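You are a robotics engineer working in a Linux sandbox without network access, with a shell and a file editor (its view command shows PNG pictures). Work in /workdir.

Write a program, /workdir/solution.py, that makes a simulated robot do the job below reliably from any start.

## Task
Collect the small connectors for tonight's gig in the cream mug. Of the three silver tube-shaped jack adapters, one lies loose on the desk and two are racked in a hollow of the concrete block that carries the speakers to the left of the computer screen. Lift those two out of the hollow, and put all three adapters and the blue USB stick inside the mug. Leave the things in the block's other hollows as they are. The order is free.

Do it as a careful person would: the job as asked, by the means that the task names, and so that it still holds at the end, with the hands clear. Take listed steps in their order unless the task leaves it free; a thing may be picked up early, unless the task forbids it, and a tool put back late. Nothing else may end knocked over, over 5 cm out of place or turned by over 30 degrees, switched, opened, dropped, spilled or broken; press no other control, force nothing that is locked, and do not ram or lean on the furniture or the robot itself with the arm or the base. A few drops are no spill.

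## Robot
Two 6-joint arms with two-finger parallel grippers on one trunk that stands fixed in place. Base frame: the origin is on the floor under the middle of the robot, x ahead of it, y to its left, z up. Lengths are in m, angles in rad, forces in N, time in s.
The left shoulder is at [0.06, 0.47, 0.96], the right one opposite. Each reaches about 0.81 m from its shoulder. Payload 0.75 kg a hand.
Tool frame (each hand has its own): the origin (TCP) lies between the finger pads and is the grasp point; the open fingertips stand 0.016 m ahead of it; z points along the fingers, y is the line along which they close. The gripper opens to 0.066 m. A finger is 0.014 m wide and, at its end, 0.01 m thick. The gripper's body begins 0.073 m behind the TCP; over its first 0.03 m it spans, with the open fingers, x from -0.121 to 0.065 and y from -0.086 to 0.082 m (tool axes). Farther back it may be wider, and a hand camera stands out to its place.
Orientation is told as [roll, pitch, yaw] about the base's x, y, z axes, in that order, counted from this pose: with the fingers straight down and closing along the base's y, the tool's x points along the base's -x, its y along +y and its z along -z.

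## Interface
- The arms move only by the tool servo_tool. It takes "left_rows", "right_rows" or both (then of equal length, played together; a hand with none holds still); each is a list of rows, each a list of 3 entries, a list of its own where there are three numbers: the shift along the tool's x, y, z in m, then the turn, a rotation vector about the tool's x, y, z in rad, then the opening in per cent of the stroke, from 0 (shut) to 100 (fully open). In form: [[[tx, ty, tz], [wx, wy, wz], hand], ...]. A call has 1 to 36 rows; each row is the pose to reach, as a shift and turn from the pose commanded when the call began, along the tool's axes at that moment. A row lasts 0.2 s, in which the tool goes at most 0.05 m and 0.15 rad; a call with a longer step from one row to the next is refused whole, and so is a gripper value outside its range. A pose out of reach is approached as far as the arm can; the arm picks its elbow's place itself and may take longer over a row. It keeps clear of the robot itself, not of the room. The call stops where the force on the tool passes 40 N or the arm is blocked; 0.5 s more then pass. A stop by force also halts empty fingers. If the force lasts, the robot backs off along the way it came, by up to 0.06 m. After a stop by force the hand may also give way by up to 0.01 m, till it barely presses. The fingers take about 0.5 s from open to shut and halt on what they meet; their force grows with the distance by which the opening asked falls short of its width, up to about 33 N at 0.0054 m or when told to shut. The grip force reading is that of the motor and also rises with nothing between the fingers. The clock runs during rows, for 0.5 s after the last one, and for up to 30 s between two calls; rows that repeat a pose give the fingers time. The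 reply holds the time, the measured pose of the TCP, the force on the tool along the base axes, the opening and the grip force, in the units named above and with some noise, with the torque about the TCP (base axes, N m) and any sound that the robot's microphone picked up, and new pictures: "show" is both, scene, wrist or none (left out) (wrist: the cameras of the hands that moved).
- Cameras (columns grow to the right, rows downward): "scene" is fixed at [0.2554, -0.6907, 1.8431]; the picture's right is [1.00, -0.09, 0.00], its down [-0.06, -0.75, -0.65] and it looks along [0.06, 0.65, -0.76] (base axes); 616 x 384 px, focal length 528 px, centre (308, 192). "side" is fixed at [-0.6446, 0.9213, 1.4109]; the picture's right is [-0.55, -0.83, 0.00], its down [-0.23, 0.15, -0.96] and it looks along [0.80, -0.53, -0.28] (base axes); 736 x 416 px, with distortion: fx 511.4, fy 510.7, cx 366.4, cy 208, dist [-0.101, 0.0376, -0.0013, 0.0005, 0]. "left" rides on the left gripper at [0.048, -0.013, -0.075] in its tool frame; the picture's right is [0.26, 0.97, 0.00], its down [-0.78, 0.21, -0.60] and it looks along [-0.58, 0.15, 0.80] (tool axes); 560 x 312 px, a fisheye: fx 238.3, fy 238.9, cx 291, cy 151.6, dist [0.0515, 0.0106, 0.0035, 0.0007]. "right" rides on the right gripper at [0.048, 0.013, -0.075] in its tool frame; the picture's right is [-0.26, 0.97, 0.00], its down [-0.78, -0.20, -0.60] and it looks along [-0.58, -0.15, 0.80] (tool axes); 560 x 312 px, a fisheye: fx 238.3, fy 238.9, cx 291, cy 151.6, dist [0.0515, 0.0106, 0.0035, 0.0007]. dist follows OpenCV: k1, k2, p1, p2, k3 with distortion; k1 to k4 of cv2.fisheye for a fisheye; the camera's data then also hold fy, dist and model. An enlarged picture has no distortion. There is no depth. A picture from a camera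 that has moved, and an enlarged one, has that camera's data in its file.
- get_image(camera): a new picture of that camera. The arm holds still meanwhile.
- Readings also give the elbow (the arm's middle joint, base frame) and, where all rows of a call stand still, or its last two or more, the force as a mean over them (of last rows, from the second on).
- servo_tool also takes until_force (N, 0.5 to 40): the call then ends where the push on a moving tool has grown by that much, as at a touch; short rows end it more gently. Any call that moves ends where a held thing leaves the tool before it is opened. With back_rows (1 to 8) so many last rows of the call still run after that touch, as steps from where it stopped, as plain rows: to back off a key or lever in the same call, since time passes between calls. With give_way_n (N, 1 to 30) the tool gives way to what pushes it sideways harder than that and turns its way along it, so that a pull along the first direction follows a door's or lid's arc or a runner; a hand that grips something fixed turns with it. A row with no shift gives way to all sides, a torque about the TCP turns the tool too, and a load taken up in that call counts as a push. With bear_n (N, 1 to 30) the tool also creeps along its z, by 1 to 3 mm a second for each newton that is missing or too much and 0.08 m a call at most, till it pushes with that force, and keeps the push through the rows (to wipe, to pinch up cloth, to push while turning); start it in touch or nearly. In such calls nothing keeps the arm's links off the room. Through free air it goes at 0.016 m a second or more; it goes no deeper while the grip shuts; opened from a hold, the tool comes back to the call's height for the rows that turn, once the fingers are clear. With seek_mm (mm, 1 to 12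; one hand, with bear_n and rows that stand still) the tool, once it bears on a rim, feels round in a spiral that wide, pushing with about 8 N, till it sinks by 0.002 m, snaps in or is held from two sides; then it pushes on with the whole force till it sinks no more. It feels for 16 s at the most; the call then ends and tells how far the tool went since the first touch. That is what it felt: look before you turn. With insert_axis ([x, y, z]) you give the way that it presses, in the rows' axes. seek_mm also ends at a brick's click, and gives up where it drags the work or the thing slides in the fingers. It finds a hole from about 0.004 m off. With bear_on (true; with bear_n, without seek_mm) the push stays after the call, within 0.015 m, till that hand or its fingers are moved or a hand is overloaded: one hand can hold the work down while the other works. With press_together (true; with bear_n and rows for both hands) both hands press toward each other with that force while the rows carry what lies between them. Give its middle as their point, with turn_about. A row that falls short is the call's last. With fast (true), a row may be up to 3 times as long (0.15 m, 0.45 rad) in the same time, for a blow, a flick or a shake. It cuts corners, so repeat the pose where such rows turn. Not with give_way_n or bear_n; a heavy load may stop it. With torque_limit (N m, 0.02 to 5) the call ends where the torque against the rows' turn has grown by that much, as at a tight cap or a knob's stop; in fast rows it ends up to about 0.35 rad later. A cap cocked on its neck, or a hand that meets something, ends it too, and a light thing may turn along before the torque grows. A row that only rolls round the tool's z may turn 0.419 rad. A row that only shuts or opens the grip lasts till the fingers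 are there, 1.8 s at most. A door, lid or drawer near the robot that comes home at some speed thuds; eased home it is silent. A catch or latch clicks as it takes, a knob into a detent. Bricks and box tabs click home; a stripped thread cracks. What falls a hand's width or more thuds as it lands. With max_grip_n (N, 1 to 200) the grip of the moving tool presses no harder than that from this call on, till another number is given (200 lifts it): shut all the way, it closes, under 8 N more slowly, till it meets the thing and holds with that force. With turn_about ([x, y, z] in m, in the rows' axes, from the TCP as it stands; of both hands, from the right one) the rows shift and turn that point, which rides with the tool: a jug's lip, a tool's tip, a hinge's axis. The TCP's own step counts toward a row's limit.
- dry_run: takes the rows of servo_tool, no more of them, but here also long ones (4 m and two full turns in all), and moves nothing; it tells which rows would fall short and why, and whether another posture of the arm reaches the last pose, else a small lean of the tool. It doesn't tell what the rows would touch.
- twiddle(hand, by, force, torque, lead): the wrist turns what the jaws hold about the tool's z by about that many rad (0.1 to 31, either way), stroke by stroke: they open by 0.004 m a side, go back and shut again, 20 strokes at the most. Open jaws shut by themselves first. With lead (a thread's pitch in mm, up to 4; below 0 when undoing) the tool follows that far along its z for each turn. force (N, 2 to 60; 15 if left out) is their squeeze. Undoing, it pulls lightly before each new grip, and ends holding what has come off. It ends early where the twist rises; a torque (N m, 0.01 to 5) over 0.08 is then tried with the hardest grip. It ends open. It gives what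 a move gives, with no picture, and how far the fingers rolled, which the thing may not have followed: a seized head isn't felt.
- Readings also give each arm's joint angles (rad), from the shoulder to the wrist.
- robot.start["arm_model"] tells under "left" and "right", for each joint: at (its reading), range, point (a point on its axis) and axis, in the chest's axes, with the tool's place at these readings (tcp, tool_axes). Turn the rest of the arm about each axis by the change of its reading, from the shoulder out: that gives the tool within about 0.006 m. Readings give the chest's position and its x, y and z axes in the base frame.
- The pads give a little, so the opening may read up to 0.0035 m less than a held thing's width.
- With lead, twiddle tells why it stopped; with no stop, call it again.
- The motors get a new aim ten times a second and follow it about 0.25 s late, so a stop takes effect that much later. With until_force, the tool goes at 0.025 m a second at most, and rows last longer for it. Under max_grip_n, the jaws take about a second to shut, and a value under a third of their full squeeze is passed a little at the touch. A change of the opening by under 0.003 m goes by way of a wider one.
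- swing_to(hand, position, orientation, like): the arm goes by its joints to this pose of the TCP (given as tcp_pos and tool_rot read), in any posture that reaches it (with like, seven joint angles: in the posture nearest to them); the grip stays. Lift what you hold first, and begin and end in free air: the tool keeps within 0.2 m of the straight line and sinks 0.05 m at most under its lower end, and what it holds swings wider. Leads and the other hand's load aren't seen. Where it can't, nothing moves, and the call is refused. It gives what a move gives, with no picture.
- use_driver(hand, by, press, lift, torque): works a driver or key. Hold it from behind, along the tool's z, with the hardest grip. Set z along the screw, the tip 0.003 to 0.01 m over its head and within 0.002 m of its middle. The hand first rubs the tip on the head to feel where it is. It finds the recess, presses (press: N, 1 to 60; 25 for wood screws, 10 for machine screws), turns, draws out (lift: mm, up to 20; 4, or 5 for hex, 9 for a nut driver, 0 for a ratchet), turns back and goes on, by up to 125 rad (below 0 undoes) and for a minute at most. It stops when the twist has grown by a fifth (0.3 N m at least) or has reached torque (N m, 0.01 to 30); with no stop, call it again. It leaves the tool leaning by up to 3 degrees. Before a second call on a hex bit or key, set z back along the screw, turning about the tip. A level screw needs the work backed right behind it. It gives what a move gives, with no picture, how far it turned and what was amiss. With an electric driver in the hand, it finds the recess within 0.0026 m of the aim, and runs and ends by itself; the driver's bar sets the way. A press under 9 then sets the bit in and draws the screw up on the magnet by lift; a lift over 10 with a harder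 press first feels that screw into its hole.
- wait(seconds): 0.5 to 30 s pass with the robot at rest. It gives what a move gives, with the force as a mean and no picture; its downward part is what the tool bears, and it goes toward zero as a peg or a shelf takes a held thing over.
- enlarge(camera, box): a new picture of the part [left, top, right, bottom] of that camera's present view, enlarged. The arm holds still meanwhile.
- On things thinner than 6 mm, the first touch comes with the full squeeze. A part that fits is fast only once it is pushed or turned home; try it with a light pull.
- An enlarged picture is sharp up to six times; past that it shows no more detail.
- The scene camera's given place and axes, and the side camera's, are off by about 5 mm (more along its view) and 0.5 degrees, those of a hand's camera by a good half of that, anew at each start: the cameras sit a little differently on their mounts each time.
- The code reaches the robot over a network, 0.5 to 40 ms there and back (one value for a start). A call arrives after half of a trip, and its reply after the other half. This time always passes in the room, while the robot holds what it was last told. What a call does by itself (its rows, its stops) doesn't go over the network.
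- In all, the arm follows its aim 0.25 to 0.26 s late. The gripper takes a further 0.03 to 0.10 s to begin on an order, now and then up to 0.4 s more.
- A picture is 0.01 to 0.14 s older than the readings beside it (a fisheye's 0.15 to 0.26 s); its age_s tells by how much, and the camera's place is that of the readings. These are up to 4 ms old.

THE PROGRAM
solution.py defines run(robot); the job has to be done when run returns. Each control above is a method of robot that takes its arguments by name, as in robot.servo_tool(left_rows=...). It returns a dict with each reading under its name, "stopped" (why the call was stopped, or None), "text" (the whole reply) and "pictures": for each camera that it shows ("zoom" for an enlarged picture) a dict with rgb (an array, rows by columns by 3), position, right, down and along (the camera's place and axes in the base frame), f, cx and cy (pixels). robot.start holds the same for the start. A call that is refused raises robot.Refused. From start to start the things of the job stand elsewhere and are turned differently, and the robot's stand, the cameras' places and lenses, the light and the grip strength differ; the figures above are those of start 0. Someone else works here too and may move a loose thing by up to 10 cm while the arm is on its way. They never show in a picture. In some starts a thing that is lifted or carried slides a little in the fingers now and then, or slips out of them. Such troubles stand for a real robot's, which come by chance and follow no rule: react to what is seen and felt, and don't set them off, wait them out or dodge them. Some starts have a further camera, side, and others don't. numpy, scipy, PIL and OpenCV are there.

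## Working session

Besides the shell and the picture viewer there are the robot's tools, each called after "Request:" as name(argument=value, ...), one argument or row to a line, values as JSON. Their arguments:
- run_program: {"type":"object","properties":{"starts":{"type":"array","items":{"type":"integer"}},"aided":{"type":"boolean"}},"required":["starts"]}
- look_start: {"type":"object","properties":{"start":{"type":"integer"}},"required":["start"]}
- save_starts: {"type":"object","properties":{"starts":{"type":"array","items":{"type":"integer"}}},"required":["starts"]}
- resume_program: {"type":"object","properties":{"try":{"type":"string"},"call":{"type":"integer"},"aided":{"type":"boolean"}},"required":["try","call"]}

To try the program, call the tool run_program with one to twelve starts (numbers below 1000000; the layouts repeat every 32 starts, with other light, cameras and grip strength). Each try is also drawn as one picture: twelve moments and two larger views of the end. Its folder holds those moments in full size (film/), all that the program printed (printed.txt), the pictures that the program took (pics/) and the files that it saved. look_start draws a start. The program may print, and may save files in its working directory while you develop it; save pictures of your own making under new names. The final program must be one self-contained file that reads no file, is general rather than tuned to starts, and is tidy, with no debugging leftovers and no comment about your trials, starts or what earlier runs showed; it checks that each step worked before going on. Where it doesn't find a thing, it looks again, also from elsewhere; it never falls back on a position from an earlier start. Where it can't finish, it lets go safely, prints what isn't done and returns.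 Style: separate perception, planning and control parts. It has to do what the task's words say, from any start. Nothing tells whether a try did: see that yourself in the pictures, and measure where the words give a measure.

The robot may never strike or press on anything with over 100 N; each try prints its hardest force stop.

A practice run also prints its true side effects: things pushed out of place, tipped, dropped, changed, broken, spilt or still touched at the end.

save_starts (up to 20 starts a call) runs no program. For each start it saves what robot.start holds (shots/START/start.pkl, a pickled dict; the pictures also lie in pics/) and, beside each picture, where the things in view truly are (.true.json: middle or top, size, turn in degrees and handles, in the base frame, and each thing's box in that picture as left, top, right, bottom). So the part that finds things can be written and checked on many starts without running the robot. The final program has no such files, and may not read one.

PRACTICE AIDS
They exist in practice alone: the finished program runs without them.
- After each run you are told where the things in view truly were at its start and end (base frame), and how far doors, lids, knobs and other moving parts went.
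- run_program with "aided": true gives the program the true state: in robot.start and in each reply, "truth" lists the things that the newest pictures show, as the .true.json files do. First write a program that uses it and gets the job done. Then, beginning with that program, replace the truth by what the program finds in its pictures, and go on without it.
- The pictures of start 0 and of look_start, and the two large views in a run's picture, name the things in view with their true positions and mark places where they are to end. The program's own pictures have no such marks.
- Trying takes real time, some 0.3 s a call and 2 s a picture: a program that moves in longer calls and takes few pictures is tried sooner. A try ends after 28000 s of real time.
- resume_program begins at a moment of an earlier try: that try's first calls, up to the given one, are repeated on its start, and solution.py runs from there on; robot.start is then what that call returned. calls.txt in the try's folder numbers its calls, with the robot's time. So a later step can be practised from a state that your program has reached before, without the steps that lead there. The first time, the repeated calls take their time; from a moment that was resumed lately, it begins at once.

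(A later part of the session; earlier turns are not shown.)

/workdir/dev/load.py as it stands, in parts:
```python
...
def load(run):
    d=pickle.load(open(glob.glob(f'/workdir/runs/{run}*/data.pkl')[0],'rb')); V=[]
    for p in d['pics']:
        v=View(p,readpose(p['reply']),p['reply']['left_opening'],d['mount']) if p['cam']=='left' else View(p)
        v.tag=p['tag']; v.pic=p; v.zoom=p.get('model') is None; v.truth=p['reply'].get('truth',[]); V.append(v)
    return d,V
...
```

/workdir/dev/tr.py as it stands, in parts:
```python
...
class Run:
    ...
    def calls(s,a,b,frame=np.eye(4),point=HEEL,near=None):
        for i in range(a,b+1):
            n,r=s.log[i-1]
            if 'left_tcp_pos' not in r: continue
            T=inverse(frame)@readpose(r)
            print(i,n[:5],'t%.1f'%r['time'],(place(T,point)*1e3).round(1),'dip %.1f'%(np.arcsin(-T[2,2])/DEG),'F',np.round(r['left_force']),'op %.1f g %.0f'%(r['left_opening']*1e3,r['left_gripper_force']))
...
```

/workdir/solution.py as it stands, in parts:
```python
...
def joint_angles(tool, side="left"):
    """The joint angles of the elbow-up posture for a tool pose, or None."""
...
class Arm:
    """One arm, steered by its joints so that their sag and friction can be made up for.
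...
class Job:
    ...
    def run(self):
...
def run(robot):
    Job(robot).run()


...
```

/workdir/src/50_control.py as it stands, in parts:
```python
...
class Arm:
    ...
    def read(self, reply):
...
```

```bash
cd /workdir; cat src/20_camera.py src/25_block.py src/30_desk.py
```

```text
# =============================================================================
# Perception
# =============================================================================

class View:
    """A picture of the hand camera, with the hand's pose, its opening and what it holds."""

    def __init__(self, picture, hand=None, opening=None, mount=np.eye(4), held=None):
        self.rgb = np.asarray(picture["rgb"], np.float32)
        self.smooth = cv2.GaussianBlur(self.rgb, (0, 0), 0.7)
        axes = np.column_stack([picture[name] for name in ("right", "down", "along")])
        self.camera = pose(picture["position"], axes) @ mount
        self.focal = np.array([picture["f"], picture.get("fy", picture["f"])])
        self.centre = np.array([picture["cx"], picture["cy"]]) - 0.5
        self.model, self.dist = picture.get("model"), picture.get("dist")
        self.size = np.array(self.rgb.shape[1::-1])
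        self.hand, self.opening, self.held = hand, opening, held

    def pixels(self, points):
        x, y, z = np.moveaxis((points - self.camera[:3, 3]) @ self.camera[:3, :3], -1, 0)
        if self.model == "fisheye":
            radius = np.hypot(x, y) + 1e-12
            angle = np.minimum(np.arctan2(radius, z), 1.5)
            scale = angle * np.polyval(np.r_[self.dist[::-1], 1], angle ** 2) / radius
            a, b = x * scale, y * scale
        else:
            a, b = x / np.maximum(z, 1e-4), y / np.maximum(z, 1e-4)
            if self.model == "radial":
                k1, k2, p1, p2, k3 = self.dist
                r2 = np.minimum(a * a + b * b, 1.5)
                scale = np.polyval([k3, k2, k1, 1], r2)
                a, b = (a * scale + 2 * p1 * a * b + p2 * (r2 + 2 * a * a),
                        b * scale + 2 * p2 * a * b + p1 * (r2 + 2 * b * b))
        return np.stack([a, b], -1) * self.focal + self.centre

    def colours(self, pixels, image=None):
        flat = pixels.reshape(-1, pixels.shape[-2], 2).astype(np.float32)
        image = self.smooth if image is None else image
        values = cv2.remap(image, flat, None, cv2.INTER_LINEAR, borderMode=cv2.BORDER_REPLICATE)
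        return values.reshape(pixels.shape[:-1] + image.shape[2:])

    def inside(self, pixels):
        fits = ((pixels > 2) & (pixels < self.size - 3)).all(-1)
        if self.model == "fisheye":
            fits &= np.linalg.norm((pixels - self.centre) / self.focal, axis=-1) < 1.12
        return fits

    def finger_mask(self):
        mask = np.zeros(self.rgb.shape[:2], np.uint8)
        parts = [self.held.points()] if self.held else []
        for finger in (1, -1):
            points = finger_points(self.opening, finger)
            parts += [points[points[:, 2] > -0.04], points[points[:, 2] < -0.03]]
        for part in parts:
            corners = np.clip(self.pixels(place(self.hand, part)), -3e4, 3e4).astype(np.int32)
            cv2.fillConvexPoly(mask, cv2.convexHull(corners), 255)
        return cv2.dilate(mask, np.ones((5, 5), np.uint8))

    def shows(self, pixels):
        """Which pixels are in the picture and not behind the fingers."""
        return self.inside(pixels) & (self.colours(pixels, self.finger_mask) == 0)


def normals_of(curves):
    tangent = unit(np.concatenate([np.gradient(curve, axis=-2) for curve in curves], -2) + 1e-12)
    return np.stack([tangent[..., 1], -tangent[..., 0]], -1)


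def colour_step(before, after):
    """The strength of an edge of any colour, from 0 to 1."""
    change = np.linalg.norm(after - before, axis=-1)
    return change / (change + 12 + 0.1 * np.linalg.norm(after + before, axis=-1))


def rising_step(before, after):
    """The strength of an edge from dark to bright, from 0 to 1."""
    change = np.maximum((after - before).sum(-1), 0)
    return change / (change + 20 + 0.1 * (after + before).sum(-1))


def find_edges(view, curves, reach, step, masked):
    """The strongest edge across each point of the curves: place, normal and weight."""
    points, normals = np.vstack(curves), normals_of(curves)
    offsets = np.arange(-reach - 1, reach + 1.01, 0.25)
    profile = view.colours(points[:, None] + offsets[:, None] * normals[:, None])
    before, after, offsets = profile[:, :-8], profile[:, 8:], offsets[4:-4]
    strength = step(before, after)
    change = np.linalg.norm(after - before, axis=-1) * (strength > 0)
    peaks = np.zeros_like(change, bool)
    peaks[:, 1:-1] = (change[:, 1:-1] >= change[:, :-2]) & (change[:, 1:-1] > change[:, 2:])
    merit = peaks * strength * (1 - 0.4 * (offsets / reach) ** 2)
    found = points + offsets[merit.argmax(1), None] * normals
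    seen = view.shows(found) if masked else view.inside(found)
    return found, normals, np.minimum(merit.max(1) / 0.4, 1) * seen, seen


def fit_outline(views, outline, spread, reaches, step=colour_step, start=None, masked=True):
    """Fit parameters so that outline(view, parameters), curves in pixels, lies on edges.

    spread is how far each parameter is expected to be from zero; reaches are the
    search distances of the rounds, as angles. Gives the parameters and the share of
    the visible outline that lies on an edge.
    """
    spread = np.asarray(spread, float)
    values = np.zeros(len(spread)) if start is None else np.array(start, float)

    def points_at(parameters):
        return np.vstack([curve for view in views for curve in outline(view, parameters)])

    for reach in reaches:
        parts = [find_edges(view, outline(view, values), max(1.5, reach * view.focal[0]), step, masked)
                 for view in views]
        found, normals, weight, seen = (np.concatenate(column) for column in zip(*parts))
        slack = np.concatenate([np.full(len(part[0]), max(0.5, reach * view.focal[0] / 3))
                                for view, part in zip(views, parts)])
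        here = points_at(values)
        miss = ((found - here) * normals).sum(1) / slack
        slope = np.column_stack([((points_at(values + 1e-3 * change) - here) * normals).sum(1) * 1e3 / slack
                                 for change in np.diag(spread)])
        move = np.zeros(len(spread))
        for _ in range(6):
            trust = 0.25 * weight / (1 + (miss - slope @ move) ** 2) ** 2
            move = np.linalg.solve((slope.T * trust) @ slope + np.eye(len(spread)),
                                   slope.T @ (trust * miss) - values / spread)
        values = values + move * spread
    agrees = weight * (np.abs(miss - slope @ move) < 1.5)
    return values, agrees.sum() / max(seen.sum(), 0.25 * len(seen))


def edge_support(view, curves, gap=1.0, step=colour_step, masked=True):
    """The mean edge strength along curves, which may hold many guesses at once."""
    points, normals = np.concatenate(curves, -2), normals_of(curves)
    seen = view.shows(points) if masked else view.inside(points)
    strength = step(view.colours(points - gap * normals), view.colours(points + gap * normals))
    return (strength * seen).sum(-1) / np.maximum(seen.sum(-1), 0.6 * seen.shape[-1])


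# --- the hand camera's mount -------------------------------------------------

def finger_outline(opening):
    """The edges of the fingers that the hand camera sees against the background."""
    curves = []
    for finger in (1, -1):
        curves.append(finger_edge(span(0.002, 0.04, 0.002), opening, finger, True, True))
        if opening > 0.015:
            curves.append(finger_edge(span(0.002, 0.05, 0.002), opening, finger, False, False))
        if opening > 0.03 or finger > 0:
            corners = [finger_edge([0], opening, finger, side, False)[0] for side in (True, False)]
            curves.append(np.linspace(*corners, 8)[1:-1])
    return curves


def find_mount(views):
    """How the hand camera really sits, from the fingers: a correction and its merit."""
    def outline(view, change):
        undo = view.camera @ inverse(nudge(change)) @ inverse(view.camera)
        play = change[6] * (view.opening - STROKE / 2) / STROKE + change[7]
        return [view.pixels(place(undo @ view.hand, curve)) for curve in finger_outline(view.opening + play)]

    shifts = lattice(*[span(-0.009, 0.009, 0.001)] * 3)
    support = sum(edge_support(view, [view.pixels(place(view.hand, curve) - (shifts @ view.camera[:3, :3].T)[:, None])
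                                      for curve in finger_outline(view.opening)], 0.006 * view.focal[0], masked=False)
                  for view in views)
    best = shifts[np.argmax(support)]
    change, merit = fit_outline(views, outline, [0.004] * 3 + [0.005] * 3 + [0.0005] * 2,
                                (0.02, 0.012, 0.012, 0.008, 0.006, 0.006), start=np.r_[best, np.zeros(5)], masked=False)
    return nudge(change), merit


# --- the block ---------------------------------------------------------------

MOUTHS = [hollow_outline(*hollow) for hollow in HOLLOWS]


def fit_block(view, guess, leeway=0.008):
    """The block's pose as this picture shows it, and the merit of the fit."""
    sight = place(inverse(guess), view.camera[:3, 3])
    cell = max(0.0015, leeway / 15)
    shifts = lattice([0], span(-leeway, leeway, cell), span(-leeway, leeway, cell))
    gap = max(cell * view.focal[0] / np.linalg.norm(sight), 1.5)
    trials = []
    for nearer, roll in lattice((-0.5, 0, 0.5), (-2, 0, 2)) * leeway if leeway > 0.01 else [(0, 0)]:
        trial = guess @ pose(nearer * unit(sight), turn(roll * X))
        curves = [view.pixels(place(trial, mouth[::2] + shifts[:, None])) for mouth in MOUTHS]
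        support = edge_support(view, curves, gap, rising_step)
        trials.append((support.max(), trial @ pose(shifts[support.argmax()])))
    guess = max(trials, key=lambda pair: pair[0])[1]

    def outline(view, change):
        return [view.pixels(place(guess @ nudge(change), mouth)) for mouth in MOUTHS]

    change, merit = fit_outline([view], outline, [leeway] * 3 + [3 * leeway] * 3,
                                (0.03, 0.03, 0.02, 0.014, 0.01, 0.007, 0.005, 0.004), rising_step)
    return guess @ nudge(change), merit


def find_block(view):
    """Search a picture for an upright face with the block's three hollows."""
    cell = 0.004
    across, up = span(*BLOCK_SIDES, cell), span(BLOCK_FOOT, BLOCK_TOP, cell)
    face = lattice([0], across, up)
    template = (in_hollow(face) < 0).reshape(len(across), len(up)).astype(np.float32)
    sideways, heights = span(-0.7, 0.7, cell), span(0.85, 1.2, cell)
    brightness, guesses = np.log(view.smooth.sum(-1) + 40), []
    for heading, distance in itertools.product(span(-30, 60, 10) * DEG, 0.2 * 1.05 ** np.arange(28)):
        plane = level_pose(view.camera[:3, 3] * [1, 1, 0], heading) @ pose(distance * X)
        pixels = view.pixels(place(plane, lattice([0], sideways, heights))).reshape(len(sideways), -1, 2)
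        match = cv2.matchTemplate(view.colours(pixels, brightness), template, cv2.TM_CCOEFF_NORMED)
        seen = cv2.matchTemplate(view.shows(pixels).astype(np.float32), 0 * template + 1, cv2.TM_CCORR)
        match[seen < 0.8 * template.size] = 0
        i, j = np.unravel_index(match.argmax(), match.shape)
        guess = plane @ pose([0, sideways[i] - across[0], heights[j] - up[0]])
        if np.linalg.norm(guess[:3, 3] - SHOULDER["left"]) < 0.85:
            guesses.append((match.max(), guess))
    guesses.sort(key=lambda pair: -pair[0])
    return max((fit_block(view, guess, 0.02) for _, guess in guesses[:4]), key=lambda fit: fit[1], default=(None, 0))


def resting_height(across, hollow):
    """The height of an adapter's axis where it lies in a hollow."""
    middle, half_width = HOLLOWS[hollow]
    free = HOLLOW_FILLET - AXIS_HEIGHT
    up_the_wall = np.clip(np.abs(across - middle) - half_width + HOLLOW_FILLET, 0, free)
    return HOLLOW_FILLET - np.sqrt(free ** 2 - up_the_wall ** 2)


FACE_RIM = ring(BARREL_RADIUS, -130 * DEG, 130 * DEG)
FACE_SOCKET = ring(SOCKET_RADIUS, count=12)


def find_barrel_faces(views, hollow):
    """The blunt ends of adapters in a hollow: (merit, middle in the block's frame), best first.

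    Each view carries the block's pose as it showed from there.
    """
    places = lattice(span(-0.018, 0.135, 0.002), HOLLOWS[hollow][0] + span(-0.032, 0.032, 0.0005),
                     span(-0.0006, 0.0006, 0.0006))
    places[:, 2] += resting_height(places[:, 1], hollow)

    def curves(view, centres):
        return [view.pixels(place(view.block, centres[..., None, :] + shape)) for shape in (FACE_RIM, FACE_SOCKET)]

    supports, discs, seen = [], [], 0
    for view in views:
        gap = 0.0005 * view.focal[0] / np.linalg.norm(view.block[:3, 3] - view.camera[:3, 3])
        rim, socket = curves(view, places)
        supports.append(0.75 * edge_support(view, [rim], gap, rising_step) + 0.25 * edge_support(view, [socket], gap))
        seen += np.minimum(view.shows(rim).mean(1) / 0.6, 1)
        discs.append((socket.mean(1), np.linalg.norm(rim[:, 0] - socket.mean(1), axis=1)))
    supports, faces = np.array(supports), []
    for _ in range(3):
        merit = supports.sum(0) / np.maximum(seen, 2)
        best = merit.argmax()
        change, _ = fit_outline(views, lambda view, change: curves(view, places[best] + change)[:1],
                                [0.01, 0.002, 0.0004], (0.005, 0.003, 0.002), rising_step)
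        faces.append((merit[best], places[best] + change))
        for support, (middles, radii) in zip(supports, discs):
            support[np.linalg.norm(middles - middles[best], axis=1) < 0.8 * radii[best]] = 0
    return faces


# --- the things on the desk --------------------------------------------------

def top_view(view, middle, reach, cell):
    """The picture laid on a level plane: the places, their colours and which of them it shows."""
    steps = span(-reach, reach, cell)
    places = (middle + lattice(steps, steps, [0])).reshape(len(steps), -1, 3)
    pixels = view.pixels(places)
    return places, view.colours(pixels), view.shows(pixels)


def coolness(colours):
    """Blue against red. The wood of the desk is the warmest thing, in light and in shade."""
    return np.log((colours[..., 2] + 10) / (colours[..., 0] + 10))


def ramp(values, low, high):
    return np.clip((values - low) / (high - low), 0, 1).astype(np.float32)


def mean_under(kernel, values, seen, least=0.6):
    """The mean of the seen values under a kernel; it sinks where too few are seen."""
    kernel = (kernel / kernel.sum()).astype(np.float32)
    sums = cv2.filter2D(np.dstack([values * seen, seen]).astype(np.float32), -1, kernel, borderType=cv2.BORDER_CONSTANT)
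    return sums[..., 0] / np.maximum(sums[..., 1], least)


def narrow_parts(image, width):
    """What rises above its surroundings in an image and is less than so many cells wide."""
    size = int(width / 2) * 2 + 1
    return image - cv2.morphologyEx(image, cv2.MORPH_OPEN, np.ones((size, size), np.uint8))


def creaminess(colours, wood):
    return ramp(coolness(colours) - wood, 0.25, 0.6) * ramp(colours[..., 1], 90, 190) * (colours[..., 0] > colours[..., 2])


def connector_looks(shape, colours, seen, cell):
    """For each cell of a top view, how like a body, a plug and the bare desk it looks."""
    cool = coolness(colours)
    wood = np.percentile(cool[seen], 10)
    smooth = cv2.GaussianBlur(np.where(seen, cool, 2), (0, 0), 0.001 / cell)
    ground = smooth - narrow_parts(smooth, 0.026 / cell)
    blue, odd = ramp(cool - wood, 1.2, 1.6), ramp(cool - ground, 0.1, 0.35)
    bare = 1 - np.maximum(odd, ramp(ground - wood, 0.45, 0.7))
    if shape.blue:
        dark = ramp(narrow_parts(-np.log(colours[..., 1] + 10), 0.04 / cell), 0.3, 0.7)
        return blue, (odd + dark) / 2 * (1 - blue), bare
    other = np.maximum(blue, ramp(cool - wood, 0.4, 0.7) * ramp(colours[..., 1], 170, 210))
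    other = cv2.dilate(other - narrow_parts(other, 0.004 / cell), np.ones((int(0.004 / cell) | 1,) * 2, np.uint8))
    return odd * (1 - other), odd * (1 - other), bare


def find_connectors(view, shape, around, reach, cell, headings=span(0, 350, 10) * DEG, count=1):
    """Connectors that lie within reach of a point of the desk: (merit, connector), best first."""
    margin, middle = 0.044, around + shape.height / 2 * Z
    places, colours, seen = top_view(view, middle, reach + margin, cell)
    if seen.mean() < 0.05:
        return []
    body_look, plug_look, bare = connector_looks(shape, colours, seen, cell)
    steps, sight = span(-margin, margin, cell), middle - view.camera[:3, 3]
    rays = lattice(steps, steps, [0]).reshape(len(steps), -1, 1, 3) + np.outer(span(-0.3, 0.3, 0.15) * shape.height, sight / sight[2])
    merits = []
    for heading in headings:
        local = rays @ turn(heading * Z) + shape.length / 2 * X
        body, plug = (box_distance(local, *box).min(-1) for box in shape.parts())
        thick, thin = mean_under(body < 0, body_look, seen), mean_under((plug < 0) & (body > 0), plug_look, seen)
        fill = 0.85 * thick + 0.15 * thin if shape.blue else np.sqrt(np.maximum(thick * thin, 0))
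        outside, (along, across, _) = np.minimum(body, plug), np.moveaxis(local[:, :, 2], -1, 0)
        sides = (along < 0, along > shape.length, across > 0, across < 0)
        taken = [mean_under((outside > 0.002) & (outside < 0.008) & side, 1 - bare, seen, 0.3) for side in sides]
        merits.append(fill - 0.5 * np.mean(taken[2:], 0) - 0.5 * np.max(taken, 0))
    merit, best_heading = np.max(merits, 0), np.argmax(merits, 0)
    merit[np.abs(places - around)[..., :2].max(-1) > reach] = -1
    found = []
    for _ in range(count):
        best = np.unravel_index(merit.argmax(), merit.shape)
        lying = level_pose(places[best], headings[best_heading[best]]) @ pose(-shape.length / 2 * X)
        found.append((merit[best], Connector(shape, lying)))
        merit[np.linalg.norm(places - places[best], axis=-1) < 0.04] = -1
    return found


def with_plug(view, stick):
    """The stick, turned end for end if the outline of its plug shows better that way."""
    _, (low, high) = stick.shape.parts()
    corners = [(low[0] + 0.003, low[1], high[2]), (high[0], low[1], high[2]), high, (low[0] + 0.003, high[1], high[2])]
    sides = [np.linspace(*ends, 8)[1:-1] for ends in zip(corners, corners[1:])]
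    shifts = lattice(span(-0.005, 0.005, 0.0005), span(-0.003, 0.003, 0.0005), [0])
    gap = max(1.0, 0.0006 * view.focal[0] / np.linalg.norm(stick.middle() - view.camera[:3, 3]))

    def support(option):
        curves = [view.pixels(place(option.pose, side + shifts[:, None])) for side in sides]
        return np.prod([edge_support(view, [curve], gap) for curve in curves], 0).max()

    return max(stick, Connector(stick.shape, stick.pose @ level_pose(low[0] * X, np.pi)), key=support)


def fit_mug(view, guess):
    """The mug's pose from its rim, and the merit of the fit."""
    def outline(view, change):
        rim = pose(place(guess, MUG_HEIGHT * Z)) @ nudge(np.r_[change, 0])
        return [view.pixels(place(rim, edge)) for edge in (circle(MUG_RADIUS), circle(MUG_BORE)[::-1])]

    change, merit = fit_outline([view], outline, [0.008, 0.008, 0.012, 0.04, 0.04],
                                (0.025, 0.02, 0.014, 0.01, 0.007, 0.005), rising_step)
    return shifted(guess, change[:3]), merit


def find_mug(view, around, reach):
    """The upright mug within reach of a point of the desk, and the merit of the fit."""
    cell, fits = 0.0015, []
    steps = span(-0.048, 0.048, cell)
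    radius = np.hypot(*np.meshgrid(steps, steps))
    for rise in (-0.012, 0, 0.012):
        places, colours, seen = top_view(view, around + (MUG_HEIGHT + rise) * Z, reach + 0.048, cell)
        if seen.mean() < 0.05:
            continue
        cream = creaminess(colours, np.percentile(coolness(colours[seen]), 10))
        rim, outside, inside = (mean_under((radius > low) & (radius < high), cream, seen) for low, high in
                                ((MUG_BORE, MUG_RADIUS), (MUG_RADIUS + 0.002, 0.047), (0.026, MUG_BORE - 0.002)))
        score = (rim - 0.5 * (outside + inside)) * (np.abs(places - around)[..., :2].max(-1) <= reach)
        best = np.unravel_index(score.argmax(), score.shape)
        mug, merit = fit_mug(view, pose(places[best] - MUG_HEIGHT * Z))
        fits.append((mug, min(merit, 3 * score[best])))
    return max(fits, key=lambda fit: fit[1], default=(None, 0))


def with_handle(view, mug):
    """The mug's pose, turned to where the picture shows its handle or cannot show it."""
    body = np.vstack([circle(MUG_RADIUS + 0.002, height) for height in (0, MUG_HEIGHT)])
    covered = np.zeros(view.rgb.shape[:2], np.uint8)
    cv2.fillConvexPoly(covered, cv2.convexHull(view.pixels(place(mug, body)).astype(np.int32)), 255)
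    turned = [level_pose(mug[:3, 3], heading) for heading in np.arange(0, 360, 3) * DEG]
    pixels = view.pixels(np.array([place(option, HANDLE_LOOP) for option in turned]))
    seen, colours = view.shows(pixels) & (view.colours(pixels, covered) == 0), view.colours(pixels)
    cream = creaminess(colours, np.percentile(coolness(colours), 10))
    score = np.where(seen, cream, 0.3).mean(1)
    return turned[np.argmax(sum(np.roll(score, shift) for shift in range(-2, 3)))]
```

```bash
cd /workdir; cat dev/trace.py dev/tr.py mk.sh; ls runs/020; cat runs/020/printed.txt | head -30
```

```text
import pickle,time as _time
np.set_printoptions(precision=3,suppress=True,linewidth=170)
def six(T): return np.r_[T[:3,3]*1e3,turn_vector(T[:3,:3])/DEG].round(1)
LOG=[]
def say(*a): LOG.append(('%d '%len(SPY.log))+' '.join(map(str,a)))
class Spy:
    def __init__(s,robot):
        s.r=robot; s.start=robot.start; s.Refused=robot.Refused; s.pics=[]; s.log=[]; s.rd=robot.start; s.now=robot.start.get('truth',[])
    def __getattr__(s,name):
        f=getattr(s.r,name)
        def g(**k):
            r=f(**k); rest={a:b for a,b in r.items() if a not in('pictures','text')}
            if 'truth' in rest: s.now=rest['truth']=[t for t in rest['truth'] if t['name'] in('jack adapter','usb stick','mug')]
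            s.log.append((name,rest))
            if "left_tcp_pos" in rest: s.rd=rest
            if r.get('stopped'): say('STOP',r['stopped'],r['text'][:0])
            if 'sound' in r['text'] or 'hear' in r['text']: say('SOUND',[l for l in r['text'].split('\n') if 'sound' in l or 'hear' in l])
            for c,p in (r.get('pictures') or {}).items():
                s.pics.append(dict(p,rgb=cv2.imencode('.png',np.asarray(p['rgb']))[1],call=len(s.log),truth=s.now,hand=JOB.arm.tool,opening=JOB.arm.opening,mount=JOB.eyes.mount,
                   held=JOB.arm.held and (JOB.arm.held.shape.blue,JOB.arm.held.pose),block=JOB.room and JOB.room.block,mug=JOB.room and JOB.room.mug,tag=STACK[-1] if STACK else ''))
            return r
        return g
STACK=[]
def _wrap(name,show):
    f=globals()[name]
    def g(*a,**k):
        t=_time.process_time(); r=f(*a,**k); say(' ',name,'p%d'%(len(SPY.pics)-1),show(r,*a),'%.1fs'%(_time.process_time()-t)); return r
    globals()[name]=g
def mm(p): return (np.asarray(p)*1e3).round(1)
def hd(T):
    z=T[:3,2]; y=T[:3,1]; h=heading_of(np.cross(y,Z)); f=np.array([np.cos(h),np.sin(h),0])
    return 'h%.0f d%.0f l%.0f'%(h/DEG,np.arctan2(-z[2],z@f)/DEG,np.arcsin(y[2])/DEG)
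def truth(): return ' '.join('%s%s y%d t%d'%(t['name'][0],mm(t['centre']).round().astype(int),t['yaw'],t['tilt']) for t in SPY.now if t['name'] in('jack adapter','usb stick','mug'))
_wrap('find_mount',lambda r,*a:(six(r[0]),round(r[1],2)))
_wrap('find_block',lambda r,*a:(six(r[0]) if r[0] is not None else None,round(r[1],2)))
_wrap('find_mug',lambda r,*a:(mm(r[0][:3,3]) if r[0] is not None else None,round(float(r[1]),2)))
_wrap('with_handle',lambda r,*a:'%.0f'%(heading_of(r[:3,0])/DEG))
_wrap('find_barrel_faces',lambda r,*a:' '.join('%.2f%s'%(m,mm(p)) for m,p in r)+' '+truth())
_wrap('find_connectors',lambda r,*a:' '.join('%.2f%s h%.0f'%(m,mm(c.middle()),heading_of(c.pose[:3,0])/DEG) for m,c in r if m>.15))
_wrap('plan_desk_grasp',lambda r,*a:'%s tip %s op %.0f gap %.0f'%(hd(r.tool),mm(place(r.tool,TIP)),r.opening*1e3,r.gap*1e3))
_wrap('plan_barrel_grasp',lambda r,*a:r and '%s heel %s op %.0f gap %.1f'%(hd(r.tool),mm(place(r.tool,HEEL)),r.opening*1e3,r.gap*1e3))
_wrap('plan_hook_stroke',lambda r,room,held,*a:[(hd(T),mm(place(T,held.at(.046)))) for T in r])
_wrap('plan_release',lambda r,room,hand,held,*a:'%s mid %s'%(hd(r),mm(place(r,held.middle()))))
def _method(cls,name,show=None):
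    f=getattr(cls,name)
    def g(self,*a,**k):
        if not show: say(name,*[x.name for x in a if isinstance(x,Shape)]); STACK.append(name)
        try: r=f(self,*a,**k)
        except Exception as e:
            if not hasattr(e,'said'): e.said=1; say('EXC in',name,repr(e))
            raise
        finally:
            if not show: STACK.pop()
        if show: say(' ',name,'p%d'%(len(SPY.pics)-1),show(self,r,*a))
        return r
    setattr(cls,name,g)
for _n in('calibrate','locate_block','locate_mug','fetch_racked','fetch_loose','deliver','take_barrel','lay_at_edge','pull_forward','search','look_into_hollow','put_down'): _method(Job,_n)
_method(Job,'steer',lambda s,r,T,*a:'heel %s miss %s F %s'%(mm(place(s.in_block_frame(),HEEL)),mm(place(s.in_block_frame(),HEEL)-place(T,HEEL)),np.round(SPY.rd['left_force'])))
_method(Job,'grip',lambda s,r,*a:'op %.1f held %s %s'%(s.arm.opening*1e3,six(s.arm.held.pose),truth()))
_method(Job,'sight_rim',lambda s,r:'mug %s held mid %s %s'%(mm(s.room.mug[:3,3]),mm(place(s.arm.tool,s.arm.held.middle())-s.room.mug[:3,3]),truth()))
_method(Arm,'touch_down',lambda s,r,*a:'%.1f F %s'%(r*1e3,np.round(SPY.rd['left_force'])))
def run(robot):
    global SPY,JOB
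    SPY=Spy(robot); JOB=Job(SPY)
    try: JOB.run()
    finally:
        open('trace.txt','w').write('\n'.join(LOG)+'\n'); pickle.dump(dict(pics=SPY.pics,log=SPY.log),open('data.pkl','wb'))
        print('calls',len(SPY.log),'pics',len(SPY.pics),'cpu',round(_time.process_time()))
exec(open('/workdir/dev/load.py').read())
class Run:
    def __init__(s,run):
        s.dir=glob.glob(f'/workdir/runs/{run}*')[0]; d=pickle.load(open(s.dir+'/data.pkl','rb')); s.pics=d['pics']; s.log=d['log']
    def __getitem__(s,i):
        p=s.pics[i]; h=p['held'] and Connector(STICK if p['held'][0] else ADAPTER,p['held'][1])
        v=View(dict(p,rgb=cv2.imdecode(p['rgb'],1)),p['hand'],p['opening'],p['mount'],h); v.p=p; v.block=p['block']; v.mug=p['mug']; return v
    def calls(s,a,b,frame=np.eye(4),point=HEEL,near=None):
        for i in range(a,b+1):
            n,r=s.log[i-1]
            if 'left_tcp_pos' not in r: continue
            T=inverse(frame)@readpose(r)
            print(i,n[:5],'t%.1f'%r['time'],(place(T,point)*1e3).round(1),'dip %.1f'%(np.arcsin(-T[2,2])/DEG),'F',np.round(r['left_force']),'op %.1f g %.0f'%(r['left_opening']*1e3,r['left_gripper_force']))
def hd(T):
    z=T[:3,2]; y=T[:3,1]; h=heading_of(np.cross(y,Z)); f=np.array([np.cos(h),np.sin(h),0])
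    return 'h%.0f d%.0f l%.0f'%(h/DEG,np.arctan2(-z[2],z@f)/DEG,np.arcsin(y[2])/DEG)
#!/bin/sh
# mk.sh [dev files...]: build solution.py
cd /workdir; cat src/*.py "$@" > solution.py; python3 -c "import solution" && rm -rf __pycache__ls: cannot access 'runs/020': No such file or directory
cat: runs/020/printed.txt: No such file or directory
```

```bash
cd /workdir; ls runs | tail -3; cat runs/020*/printed.txt | head -30; cat runs/020*/trace.txt | cut -c1-220 | sed -n 1,140p
```

```text
018_start33
019_start32
020_start64
Setback: stopped in row 6 (left hand): the force on the tool passed its limit at 40 N (the readings are from after the stop); the commanded pose is now the measured one
Setback: stopped in row 6 (left hand): the force on the tool passed its limit at 40 N (the readings are from after the stop); the commanded pose is now the measured one
Setback: stopped in row 2 (left hand): the held thing left the tool; the commanded pose is now the measured one
The jack adapter is no longer in the fingers.
Setback: the mug's rim was not recognised
A jack adapter is in the mug.
A jack adapter is in the mug.
Setback: the mug's rim was not recognised
Setback: the mug's rim was not recognised
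Setback: the mug's rim was not recognised
Setback: the mug's rim was not recognised
Setback: the mug's rim was not recognised
Setback: the fingers did not meet the desk
Setback: the fingers did not meet the desk
Setback: the fingers did not meet the desk
Setback: the fingers did not meet the desk
Setback: the fingers did not meet the desk
Not put in the mug: 1 x jack adapter, 1 x USB stick
calls 430 pics 92 cpu 55
3 calibrate
10   find_mount p2 (array([-0.7,  1.1,  0.7,  0.2,  0.1, -0.2]), np.float64(0.87)) 1.5s
10 locate_block
13   find_block p3 (array([ 585.2,  253.1, 1003.7,    1.8,   -1.9,   27.7]), np.float64(0.99)) 5.2s
13 locate_mug
17   find_mug p4 (array([373.7, -42. , 796.5]), 0.75) 0.5s
19   find_mug p5 (array([376.2, -41.8, 802.8]), 0.67) 0.2s
19   with_handle p5 -81 0.0s
19 fetch_racked
19 look_into_hollow
31   find_barrel_faces p12 0.70[ 3.7 19.6  6.5] 0.69[  6.6 -19.6   6.5] 0.27[124.6  -1.8   5.6] j[ 592  283 1000] y-58 t90 m[379 -68 847] y-79 t0 j[ 614  250 1000] y-60 t90 j[424 130 806] y-90 t90 u[496  70 804] y-90 t90
31   plan_barrel_grasp p12 h-8 d21 l0 heel [ 15.6 -19.6   3. ] op 21 gap 1.5 0.5s
31   plan_barrel_grasp p12 h6 d24 l0 heel [12.7 19.6  3. ] op 21 gap 1.6 0.6s
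31 take_barrel
41   steer p14 heel [-11.7  19.3   2.9] miss [ 0.3 -0.3 -0.1] F [-2.  2. -2.]
42 STOP stopped in row 6 (left hand): the force on the tool passed its limit at 40 N (the readings are from after the stop); the commanded pose is now the measured one 
43 EXC in steer Setback('stopped in row 6 (left hand): the force on the tool passed its limit at 40 N (the readings are from after the stop); the commanded pose is now the measured one')
46 fetch_racked
46 look_into_hollow
58   find_barrel_faces p21 0.68[ 3.1 19.4  6.5] 0.68[  6.8 -19.6   6.5] 0.24[ 62.2 -13.8   5.6] j[ 592  283 1000] y-58 t90 m[379 -68 847] y-79 t0 j[ 614  250 1000] y-60 t90 j[424 130 806] y-90 t90 u[496  70 804] y-90 t90
58   plan_barrel_grasp p21 h-8 d24 l0 heel [ 15.8 -19.6   3. ] op 21 gap 1.6 0.4s
58   plan_barrel_grasp p21 h4 d24 l0 heel [12.1 19.4  3. ] op 21 gap 1.7 0.5s
58 take_barrel
72   steer p24 heel [-11.8  19.5   3.7] miss [0.2 0.  0.7] F [-2.  1. -3.]
73 STOP stopped in row 6 (left hand): the force on the tool passed its limit at 40 N (the readings are from after the stop); the commanded pose is now the measured one 
74 EXC in steer Setback('stopped in row 6 (left hand): the force on the tool passed its limit at 40 N (the readings are from after the stop); the commanded pose is now the measured one')
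77 fetch_racked
77 look_into_hollow
89   find_barrel_faces p31 0.69[ 3.6 19.5  6.5] 0.68[  6.9 -19.7   6.4] 0.25[118.3  -1.5   5.5] j[ 592  283 1000] y-58 t90 m[379 -68 847] y-79 t0 j[ 614  250 1000] y-60 t90 j[424 130 806] y-90 t90 u[496  70 804] y-90 t90
89   plan_barrel_grasp p31 h-8 d24 l0 heel [ 15.9 -19.7   3. ] op 21 gap 1.6 0.5s
89   plan_barrel_grasp p31 h4 d24 l0 heel [12.6 19.5  3. ] op 21 gap 1.5 0.5s
89 take_barrel
94   steer p33 heel [-11.9  19.9   3.3] miss [0.1 0.4 0.3] F [-2.  3. -3.]
97   steer p34 heel [12.8 19.1  3.4] miss [ 0.2 -0.4  0.4] F [ 2. -2. -1.]
98   grip p34 op 11.7 held [  11.2    0.     6.7    0.  -114.6    0. ] j[ 593  283 1000] y-58 t90 m[379 -68 847] y-79 t0 j[ 614  250 1000] y-60 t90 j[424 130 806] y-90 t90 u[496  70 804] y-90 t90
98 deliver
100 STOP stopped in row 2 (left hand): the held thing left the tool; the commanded pose is now the measured one 
101 EXC in deliver Setback('stopped in row 2 (left hand): the held thing left the tool; the commanded pose is now the measured one')
105 deliver
105 fetch_racked
105 look_into_hollow
117   find_barrel_faces p41 0.70[  6.3 -19.6   6.5] 0.62[-2.5 10.   6.5] 0.27[18.8 13.1  6.3] j[ 591  274 1000] y-54 t90 m[379 -68 847] y-79 t0 j[ 614  250 1000] y-60 t90 j[424 130 806] y-90 t90 u[496  70 804] y-90 t90 2
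117   plan_barrel_grasp p41 h-6 d24 l0 heel [ 15.3 -19.6   3. ] op 21 gap 1.6 0.6s
117   plan_barrel_grasp p41 h0 d21 l0 heel [ 6.5 10.   1.5] op 21 gap 1.5 0.8s
117 take_barrel
127   steer p43 heel [-14.8  10.1   2.8] miss [-0.3  0.2  1.3] F [-1.  2. -3.]
133   steer p45 heel [ 6.2 10.4  2.3] miss [-0.3  0.5  0.8] F [-4.  6. -3.]
134   grip p45 op 11.6 held [   9.6    0.     7.     0.1 -110.9    0.2] j[ 593  272 1000] y-63 t91 m[379 -68 847] y-79 t0 j[ 614  250 1000] y-60 t90 j[424 130 806] y-90 t90 u[496  70 804] y-90 t90
134 deliver
138   plan_release p45 h92 d110 l0 mid [  0.4 -13.   59. ] 0.7s
140   find_mug p46 (array([377.7, -45.5, 799.7]), 0.61) 0.3s
143 EXC in sight_rim Setback("the mug's rim was not recognised")
145 deliver
146   plan_release p47 h92 d110 l0 mid [  0.4 -13.   59. ] 0.6s
148   find_mug p48 (array([377.6, -45.4, 800.4]), 0.66) 0.2s
151   sight_rim p49 mug [377.  -46.8 803. ] held mid [  2.1 -12.1 127.3] j[378 -60 933] y-59 t178 m[379 -68 847] y-79 t0 j[ 614  250 1000] y-60 t90 j[424 130 806] y-90 t90 u[496  70 804] y-90 t90
155   sight_rim p50 mug [376.3 -49.1 801.6] held mid [ -0.2 -11.2  61.2] j[376 -61 865] y-59 t178 m[379 -68 847] y-79 t0 j[ 614  250 1000] y-60 t90 j[424 130 806] y-90 t90 u[496  70 804] y-90 t90
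158 fetch_racked
158 look_into_hollow
170   find_barrel_faces p57 0.66[  6.8 -19.6   6.3] 0.26[125.9  -1.5   4.9] 0.25[135.6 -16.2   6.4] j[372 -40 813] y-59 t90 m[379 -68 847] y-79 t0 j[ 614  250 1000] y-60 t90 j[424 130 806] y-90 t90 u[496  70 804] y-90 t9
170   plan_barrel_grasp p57 h-8 d21 l0 heel [ 15.8 -19.6   3. ] op 21 gap 1.5 0.6s
170 take_barrel
174   steer p58 heel [-11.8 -19.2   3.6] miss [0.2 0.4 0.6] F [-5.  6. -5.]
180   steer p60 heel [ 15.9 -19.5   3.1] miss [0.1 0.1 0.1] F [-4.  2. -2.]
181   grip p60 op 10.4 held [  12.7   -0.     7.1   -0.1 -110.6   -0.1] j[372 -40 813] y-59 t90 m[379 -68 847] y-79 t0 j[ 615  247 1000] y-68 t90 j[424 130 806] y-90 t90 u[496  70 804] y-90 t90
181 deliver
185   plan_release p60 h-29 d70 l0 mid [ 8.9 -4.9 56.5] 0.5s
187   find_mug p61 (array([376.1, -42.6, 804.2]), 0.55) 0.3s
190   sight_rim p62 mug [375.9 -43.8 802.9] held mid [  8.4  -2.9 129.3] j[372 -40 813] y-59 t90 m[379 -68 847] y-79 t0 j[383 -50 934] y-136 t139 j[424 130 806] y-90 t90 u[496  70 804] y-90 t90
193   sight_rim p63 mug [375.6 -46.6 801.3] held mid [10.5 -2.3 57.2] j[372 -40 813] y-59 t90 m[379 -68 847] y-79 t0 j[385 -51 860] y-136 t139 j[424 130 806] y-90 t90 u[496  70 804] y-90 t90
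197 fetch_racked
197 look_into_hollow
210   find_barrel_faces p70 0.22[136.3 -18.3   5.5] 0.21[130.2 -26.    6.5] 0.19[135.4  -2.5   6.3] j[372 -40 813] y-59 t90 m[379 -68 847] y-79 t0 j[390 -58 813] y-19 t90 j[424 130 806] y-90 t90 u[496  70 804] y-90 t90 2
210 fetch_loose jack adapter
210 search jack adapter
214   find_mug p71 (array([372.3, -47.3, 790.3]), 0.79) 0.3s
214   find_connectors p71 0.62[427.3 138.5 812. ] h-10 3.3s
215   find_connectors p72 0.58[426.3 136.5 812. ] h0 1.4s
215   plan_desk_grasp p72 h180 d110 l0 tip [11.4 -0.  -3.9] op 30 gap 68 0.0s
217   find_connectors p73 0.73[429.8 133.  812. ] h0 1.0s
217   find_mug p73 (array([374.2, -42.6, 797.6]), 0.65) 0.3s
221   find_connectors p74 0.76[425.2 130.5 812. ] h-4 0.8s
224   find_connectors p75 0.65[422.8 128.8 812. ] h0 0.8s
237   touch_down p75 802.7 F [  6. -10.  12.]
238   find_connectors p76 0.63[425.6 127.7 808.4] h0 0.8s
240   grip p76 op 12.0 held [  -7.4    0.     7.  -176.7   -0.1  -33.1] j[372 -40 813] y-59 t90 m[379 -68 847] y-79 t0 j[390 -58 813] y-19 t90 j[425 129 806] y-88 t91 u[496  70 804] y-90 t90
240 deliver
242   plan_release p76 h-73 d70 l0 mid [ 1.  -3.2 60.7] 0.4s
244   find_mug p77 (array([378.2, -42.8, 800.6]), 0.57) 0.3s
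246   sight_rim p78 mug [377.4 -43.6 800.7] held mid [  0.2  -3.2 124.8] j[372 -40 813] y-59 t90 m[379 -68 847] y-79 t0 j[390 -58 813] y-19 t90 j[376 -49 924] y18 t133 u[496  70 804] y-90 t90
249 EXC in sight_rim Setback("the mug's rim was not recognised")
251 deliver
252   plan_release p79 h-73 d70 l0 mid [ 1.  -3.2 60.7] 0.4s
254   find_mug p80 (array([378.1, -41.6, 802.1]), 0.54) 0.3s
256   sight_rim p81 mug [378.1 -43.6 800.6] held mid [  0.7  -2.  125.8] j[372 -40 813] y-59 t90 m[379 -68 847] y-79 t0 j[390 -58 813] y-19 t90 j[377 -47 925] y18 t133 u[496  70 804] y-90 t90
262 EXC in sight_rim Setback("the mug's rim was not recognised")
265 deliver
266   plan_release p82 h-73 d70 l0 mid [ 1.  -3.2 60.7] 0.5s
268   find_mug p83 (array([378.3, -43.7, 799.7]), 0.63) 0.2s
272   sight_rim p84 mug [377.9 -43.2 800.5] held mid [  1.1  -3.8 123.7] j[372 -40 813] y-59 t90 m[379 -68 847] y-79 t0 j[390 -58 813] y-19 t90 j[377 -49 922] y17 t133 u[496  70 804] y-90 t90
279 EXC in sight_rim Setback("the mug's rim was not recognised")
281 deliver
282   plan_release p85 h-73 d70 l0 mid [ 1.  -3.2 60.7] 0.6s
285   find_mug p86 (array([377.9, -42.8, 800.7]), 0.58) 0.2s
288   sight_rim p87 mug [377.6 -43.5 800.6] held mid [  1.3  -2.8 123.2] j[372 -40 813] y-59 t90 m[379 -68 847] y-79 t0 j[390 -58 813] y-19 t90 j[378 -48 922] y-4 t133 u[496  70 804] y-90 t90
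292 EXC in sight_rim Setback("the mug's rim was not recognised")
294 deliver
295   plan_release p88 h-73 d70 l0 mid [ 1.  -3.2 60.7] 0.5s
297   find_mug p89 (array([377.9, -43.3, 800.2]), 0.63) 0.3s
302   sight_rim p90 mug [377.  -42.9 798.1] held mid [  1.4  -1.3 123. ] j[372 -40 813] y-59 t90 m[379 -68 847] y-79 t0 j[390 -58 813] y-19 t90 j[377 -46 919] y-4 t132 u[496  70 804] y-90 t90
308 EXC in sight_rim Setback("the mug's rim was not recognised")
310 put_down
333 EXC in touch_down Setback('the fingers did not meet the desk')
335 put_down
358 EXC in touch_down Setback('the fingers did not meet the desk')
360 put_down
381 EXC in touch_down Setback('the fingers did not meet the desk')
383 put_down
404 EXC in touch_down Setback('the fingers did not meet the desk')
406 put_down
427 EXC in touch_down Setback('the fingers did not meet the desk')
```

```bash
cd /workdir; cat > tmp/a.py <<'E'
exec(open('/workdir/dev/tr.py').read())
R=Run('020')
R.calls(32,45,R[14].block)
print()
R.calls(66,75,R[24].block)
print()
R.calls(90,104,R[34].block)
print()
R.calls(118,137,R[45].block)
print()
R.calls(171,184,R[60].block)
E
python3 tmp/a.py; sed -n '41,42p;99,100p' runs/020*/calls.txt | cut -c1-900
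```

```text
32 servo t65.4 [-53.4   0.5  23.8] dip 19.7 F [-2.  3. -1.] op 21.0 g 0
33 servo t68.0 [-11.7  19.7   4.5] dip 24.4 F [-1.  1. -2.] op 21.0 g 0
34 servo t69.5 [-11.3  20.    7.2] dip 24.3 F [ 4. -4. -1.] op 21.0 g 0
35 servo t71.0 [-11.4  19.9   5.1] dip 24.4 F [ 0. -1. -2.] op 21.0 g 0
37 servo t72.7 [-12.3  20.1   1.4] dip 24.5 F [ 0. -0. -3.] op 21.0 g 0
38 servo t74.2 [-11.6  18.8   4. ] dip 24.4 F [ 1. -1. -1.] op 21.0 g 0
39 servo t75.7 [-11.7  18.9   3.8] dip 24.6 F [-2.  1. -2.] op 21.0 g 0
40 servo t77.2 [-12.   19.4   2.9] dip 24.8 F [-2.  2. -2.] op 21.0 g 0
42 servo t78.9 [-3.6 17.8  3.1] dip 25.4 F [ 3. -3.  0.] op 23.7 g 0
43 swing t79.6 [-3.8 17.9  2.9] dip 25.5 F [-4.  5. -4.] op 23.7 g 0
44 servo t81.2 [-9.1 17.5  6.8] dip 25.3 F [ 4. -3.  1.] op 21.0 g 0
45 servo t83.5 [-50.1  18.1   8.1] dip 25.6 F [ 2. -1. -1.] op 21.0 g 0

66 servo t111.4 [-13.   20.7   2.1] dip 24.4 F [ 1. -1. -2.] op 21.1 g 0
67 servo t112.9 [-12.5  19.6   4.2] dip 24.4 F [-3.  5. -3.] op 21.1 g 0
68 servo t114.5 [-13.1  19.9   2.1] dip 24.5 F [-5.  6. -5.] op 21.1 g 0
70 servo t116.1 [-12.4  18.2   5.6] dip 24.4 F [ 2. -3. -1.] op 21.1 g 0
71 servo t117.6 [-11.9  19.8   3.6] dip 24.3 F [-2.  1. -3.] op 21.1 g 0
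73 servo t119.4 [-4.4 16.   3.9] dip 25.5 F [ 6. -4.  2.] op 24.3 g 0
74 swing t120.1 [-4.3 16.2  3.9] dip 25.3 F [ 2. -0. -0.] op 24.4 g 0
75 servo t121.7 [-9.3 15.   6.5] dip 25.1 F [ 7. -6. -0.] op 21.2 g 0

90 servo t141.3 [-54.9   1.5  23.1] dip 19.7 F [-2.  2. -3.] op 21.1 g 0
91 servo t143.8 [-11.6  20.    5.3] dip 24.0 F [-2.  3. -3.] op 21.1 g 0
93 servo t145.4 [-11.9  19.9   3.3] dip 24.2 F [-2.  3. -3.] op 21.1 g 0
95 servo t147.5 [11.3 19.3  2.7] dip 24.7 F [-4.  4. -4.] op 21.1 g 0
96 servo t149.0 [12.7 19.4  2.7] dip 24.6 F [ 2. -2. -1.] op 21.1 g 0
98 servo t150.5 [12.8 19.4  2.8] dip 24.6 F [-0. -2.  0.] op 11.7 g 27
99 servo t152.0 [ 7.3 19.8 11.4] dip 24.0 F [-2.  4. -0.] op 0.0 g 21
100 servo t152.8 [ 7.2 19.9 11.2] dip 24.1 F [-1.  3.  0.] op 0.0 g 21
101 swing t153.5 [ 7.2 19.8 11.2] dip 24.1 F [-1.  0. -2.] op 0.0 g 20
102 servo t154.6 [ 7.3 19.8 11.3] dip 24.1 F [-1. -0. -2.] op 0.0 g 21
103 servo t156.2 [ 2.4 18.4 12.3] dip 24.0 F [ 6. -5. -1.] op 0.0 g 21
104 servo t158.7 [-49.9  20.3  15.9] dip 24.0 F [-2.  0. -2.] op 0.0 g 20

118 servo t177.3 [-55.1   3.1  22.3] dip 19.5 F [-3.  3. -2.] op 20.8 g 0
119 servo t179.6 [-14.2  11.7   0.7] dip 20.7 F [-2.  1. -3.] op 20.8 g 0
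120 servo t181.2 [-13.1  10.5   5.4] dip 20.3 F [ 3. -1. -1.] op 20.8 g 0
121 servo t182.7 [-13.8  11.7   2.8] dip 20.4 F [-3.  4. -3.] op 20.8 g 0
122 servo t184.2 [-13.1   9.9   6. ] dip 20.2 F [ 1.  0. -0.] op 20.8 g 0
124 servo t185.9 [-14.8   9.8   2.8] dip 20.2 F [-4.  3. -2.] op 20.8 g 0
125 servo t187.4 [-14.1   8.9   3. ] dip 20.4 F [ 4. -5. -2.] op 20.8 g 0
126 servo t188.9 [-14.3   9.9   3.3] dip 20.5 F [-1.  2. -3.] op 20.8 g 0
128 servo t190.9 [7.6 9.6 1.8] dip 20.7 F [ 1. -2. -1.] op 20.8 g 0
130 servo t192.8 [6.8 9.3 0.3] dip 21.1 F [ 3. -2. -2.] op 20.8 g 0
131 servo t194.3 [6.7 9.5 2.6] dip 21.0 F [ 7. -7. -0.] op 20.8 g 0
132 servo t195.8 [ 6.3 10.9  2. ] dip 21.1 F [-4.  6. -3.] op 20.8 g 0
134 servo t197.3 [ 6.1 10.7  2.5] dip 21.0 F [ 2.  0. -0.] op 11.6 g 28
135 servo t198.9 [-0.5 10.2  6.7] dip 20.7 F [ 3. -2. -0.] op 11.6 g 27
136 servo t201.2 [-50.   10.1   7. ] dip 21.0 F [  7. -10.  -0.] op 11.6 g 28
137 servo t203.2 [-100.9  -23.7   25.3] dip 20.1 F [-3.  4. -2.] op 11.6 g 27

171 servo t254.2 [-55.6   1.   22.8] dip 19.5 F [-2.  5. -2.] op 20.9 g 0
172 servo t256.7 [-10.9 -19.2   3.7] dip 20.8 F [-5.  4. -2.] op 20.9 g 0
173 servo t258.2 [-12.  -19.9   5.1] dip 20.7 F [-5.  6. -5.] op 20.9 g 0
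175 servo t260.3 [ 14.7 -19.8   4.9] dip 20.8 F [-1.  0. -3.] op 20.9 g 0
176 servo t261.8 [ 15.2 -20.    4.8] dip 21.3 F [-4.  4. -2.] op 20.3 g 0
178 servo t263.4 [ 15.7 -20.3   4.9] dip 21.0 F [-1. -1.  0.] op 20.5 g 0
179 servo t264.9 [ 15.9 -19.8   3.4] dip 20.8 F [-4.  2. -2.] op 20.9 g 0
181 servo t266.4 [ 16.2 -20.2   6. ] dip 20.5 F [-3.  1.  1.] op 10.4 g 27
182 servo t267.9 [ 10.8 -21.5   8. ] dip 20.3 F [ 2. -4. -2.] op 10.3 g 27
183 servo t270.6 [-50.3 -21.   10.8] dip 20.3 F [ 3. -3. -2.] op 10.3 g 27
184 servo t272.5 [-98.2 -24.8  23.9] dip 19.9 F [ 3. -3. -1.] op 10.3 g 27
41 77.2 s get_image
42 78.9 s servo_tool
99 152.0 s servo_tool
100 152.8 s servo_tool
```

```bash
cd /workdir; cp solution.py dev/sol020.py; cat > tmp/replay.py <<'E'
import pickle,glob,sys,os
src=open('/workdir/dev/sol020.py').read().split('import pickle,time as _time')[0]
exec(src)
d=pickle.load(open(glob.glob('/workdir/runs/020*')[0]+'/data.pkl','rb'))
start=pickle.load(open('/workdir/shots/0/start.pkl','rb'))
print([ (n,list(r)[:3]) for n,r in d['log'][:4]])
print(start['left_tcp_pos'],d['log'][0][1].get('left_tcp_pos'))
class Rob:
    class Refused(Exception): pass
    def __init__(s): s.i=0; s.start=dict(start); s.start.update(d['log'][0][1]); s.p={p['call']:p for p in d['pics']}
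    def __getattr__(s,name):
        def g(**k):
            if s.i>=310: raise SystemExit
            n,r=d['log'][s.i]; s.i+=1
            assert n==name,(s.i,n,name)
            r=dict(r,text='')
            if s.i in s.p: p=s.p[s.i]; r['pictures']={'left':dict(p,rgb=cv2.imdecode(p['rgb'],1))}; r['pictures']['zoom']=r['pictures']['left']
            return r
        return g
rob=Rob(); OUT=[]
old=Arm.send
def send(s,commands):
    q0=s.joints.copy(); c0=joint_angles(s.command,s.side); i=rob.i+1
    try: old(s,commands)
    finally:
        if s.side=='left': OUT.append(dict(call=i,q0=q0,c0=c0,cmd=[joint_angles(c) for c in commands],q=s.joints.copy(),learnt=s.learnt.copy(),driven=s.driven.copy(),t=d['log'][rob.i-1][1]['time'],jr=np.delete(s.joint_readings,2)))
Arm.send=send
try: Job(rob).run()
except BaseException as e: print('end',repr(e),rob.i)
pickle.dump(OUT,open('/workdir/tmp/cmds020.pkl','wb'))
E
time python3 tmp/replay.py
```

```text
[('swing_to', ['stopped', 'time', 'left_tcp_pos']), ('swing_to', ['stopped', 'time', 'left_tcp_pos']), ('servo_tool', ['stopped', 'time', 'left_tcp_pos']), ('servo_tool', ['stopped', 'time', 'left_tcp_pos'])]
[0.3573, 0.6808, 1.0688] [0.3572, 0.681, 1.0683]
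Setback: stopped in row 6 (left hand): the force on the tool passed its limit at 40 N (the readings are from after the stop); the commanded pose is now the measured one
Setback: stopped in row 6 (left hand): the force on the tool passed its limit at 40 N (the readings are from after the stop); the commanded pose is now the measured one
Setback: stopped in row 2 (left hand): the held thing left the tool; the commanded pose is now the measured one
The jack adapter is no longer in the fingers.
Setback: the mug's rim was not recognised
A jack adapter is in the mug.
A jack adapter is in the mug.
Setback: the mug's rim was not recognised
Setback: the mug's rim was not recognised
Setback: the mug's rim was not recognised
Setback: the mug's rim was not recognised
Setback: the mug's rim was not recognised
end SystemExit() 310
real	0m51.357s
user	0m50.368s
sys	0m2.007s
```

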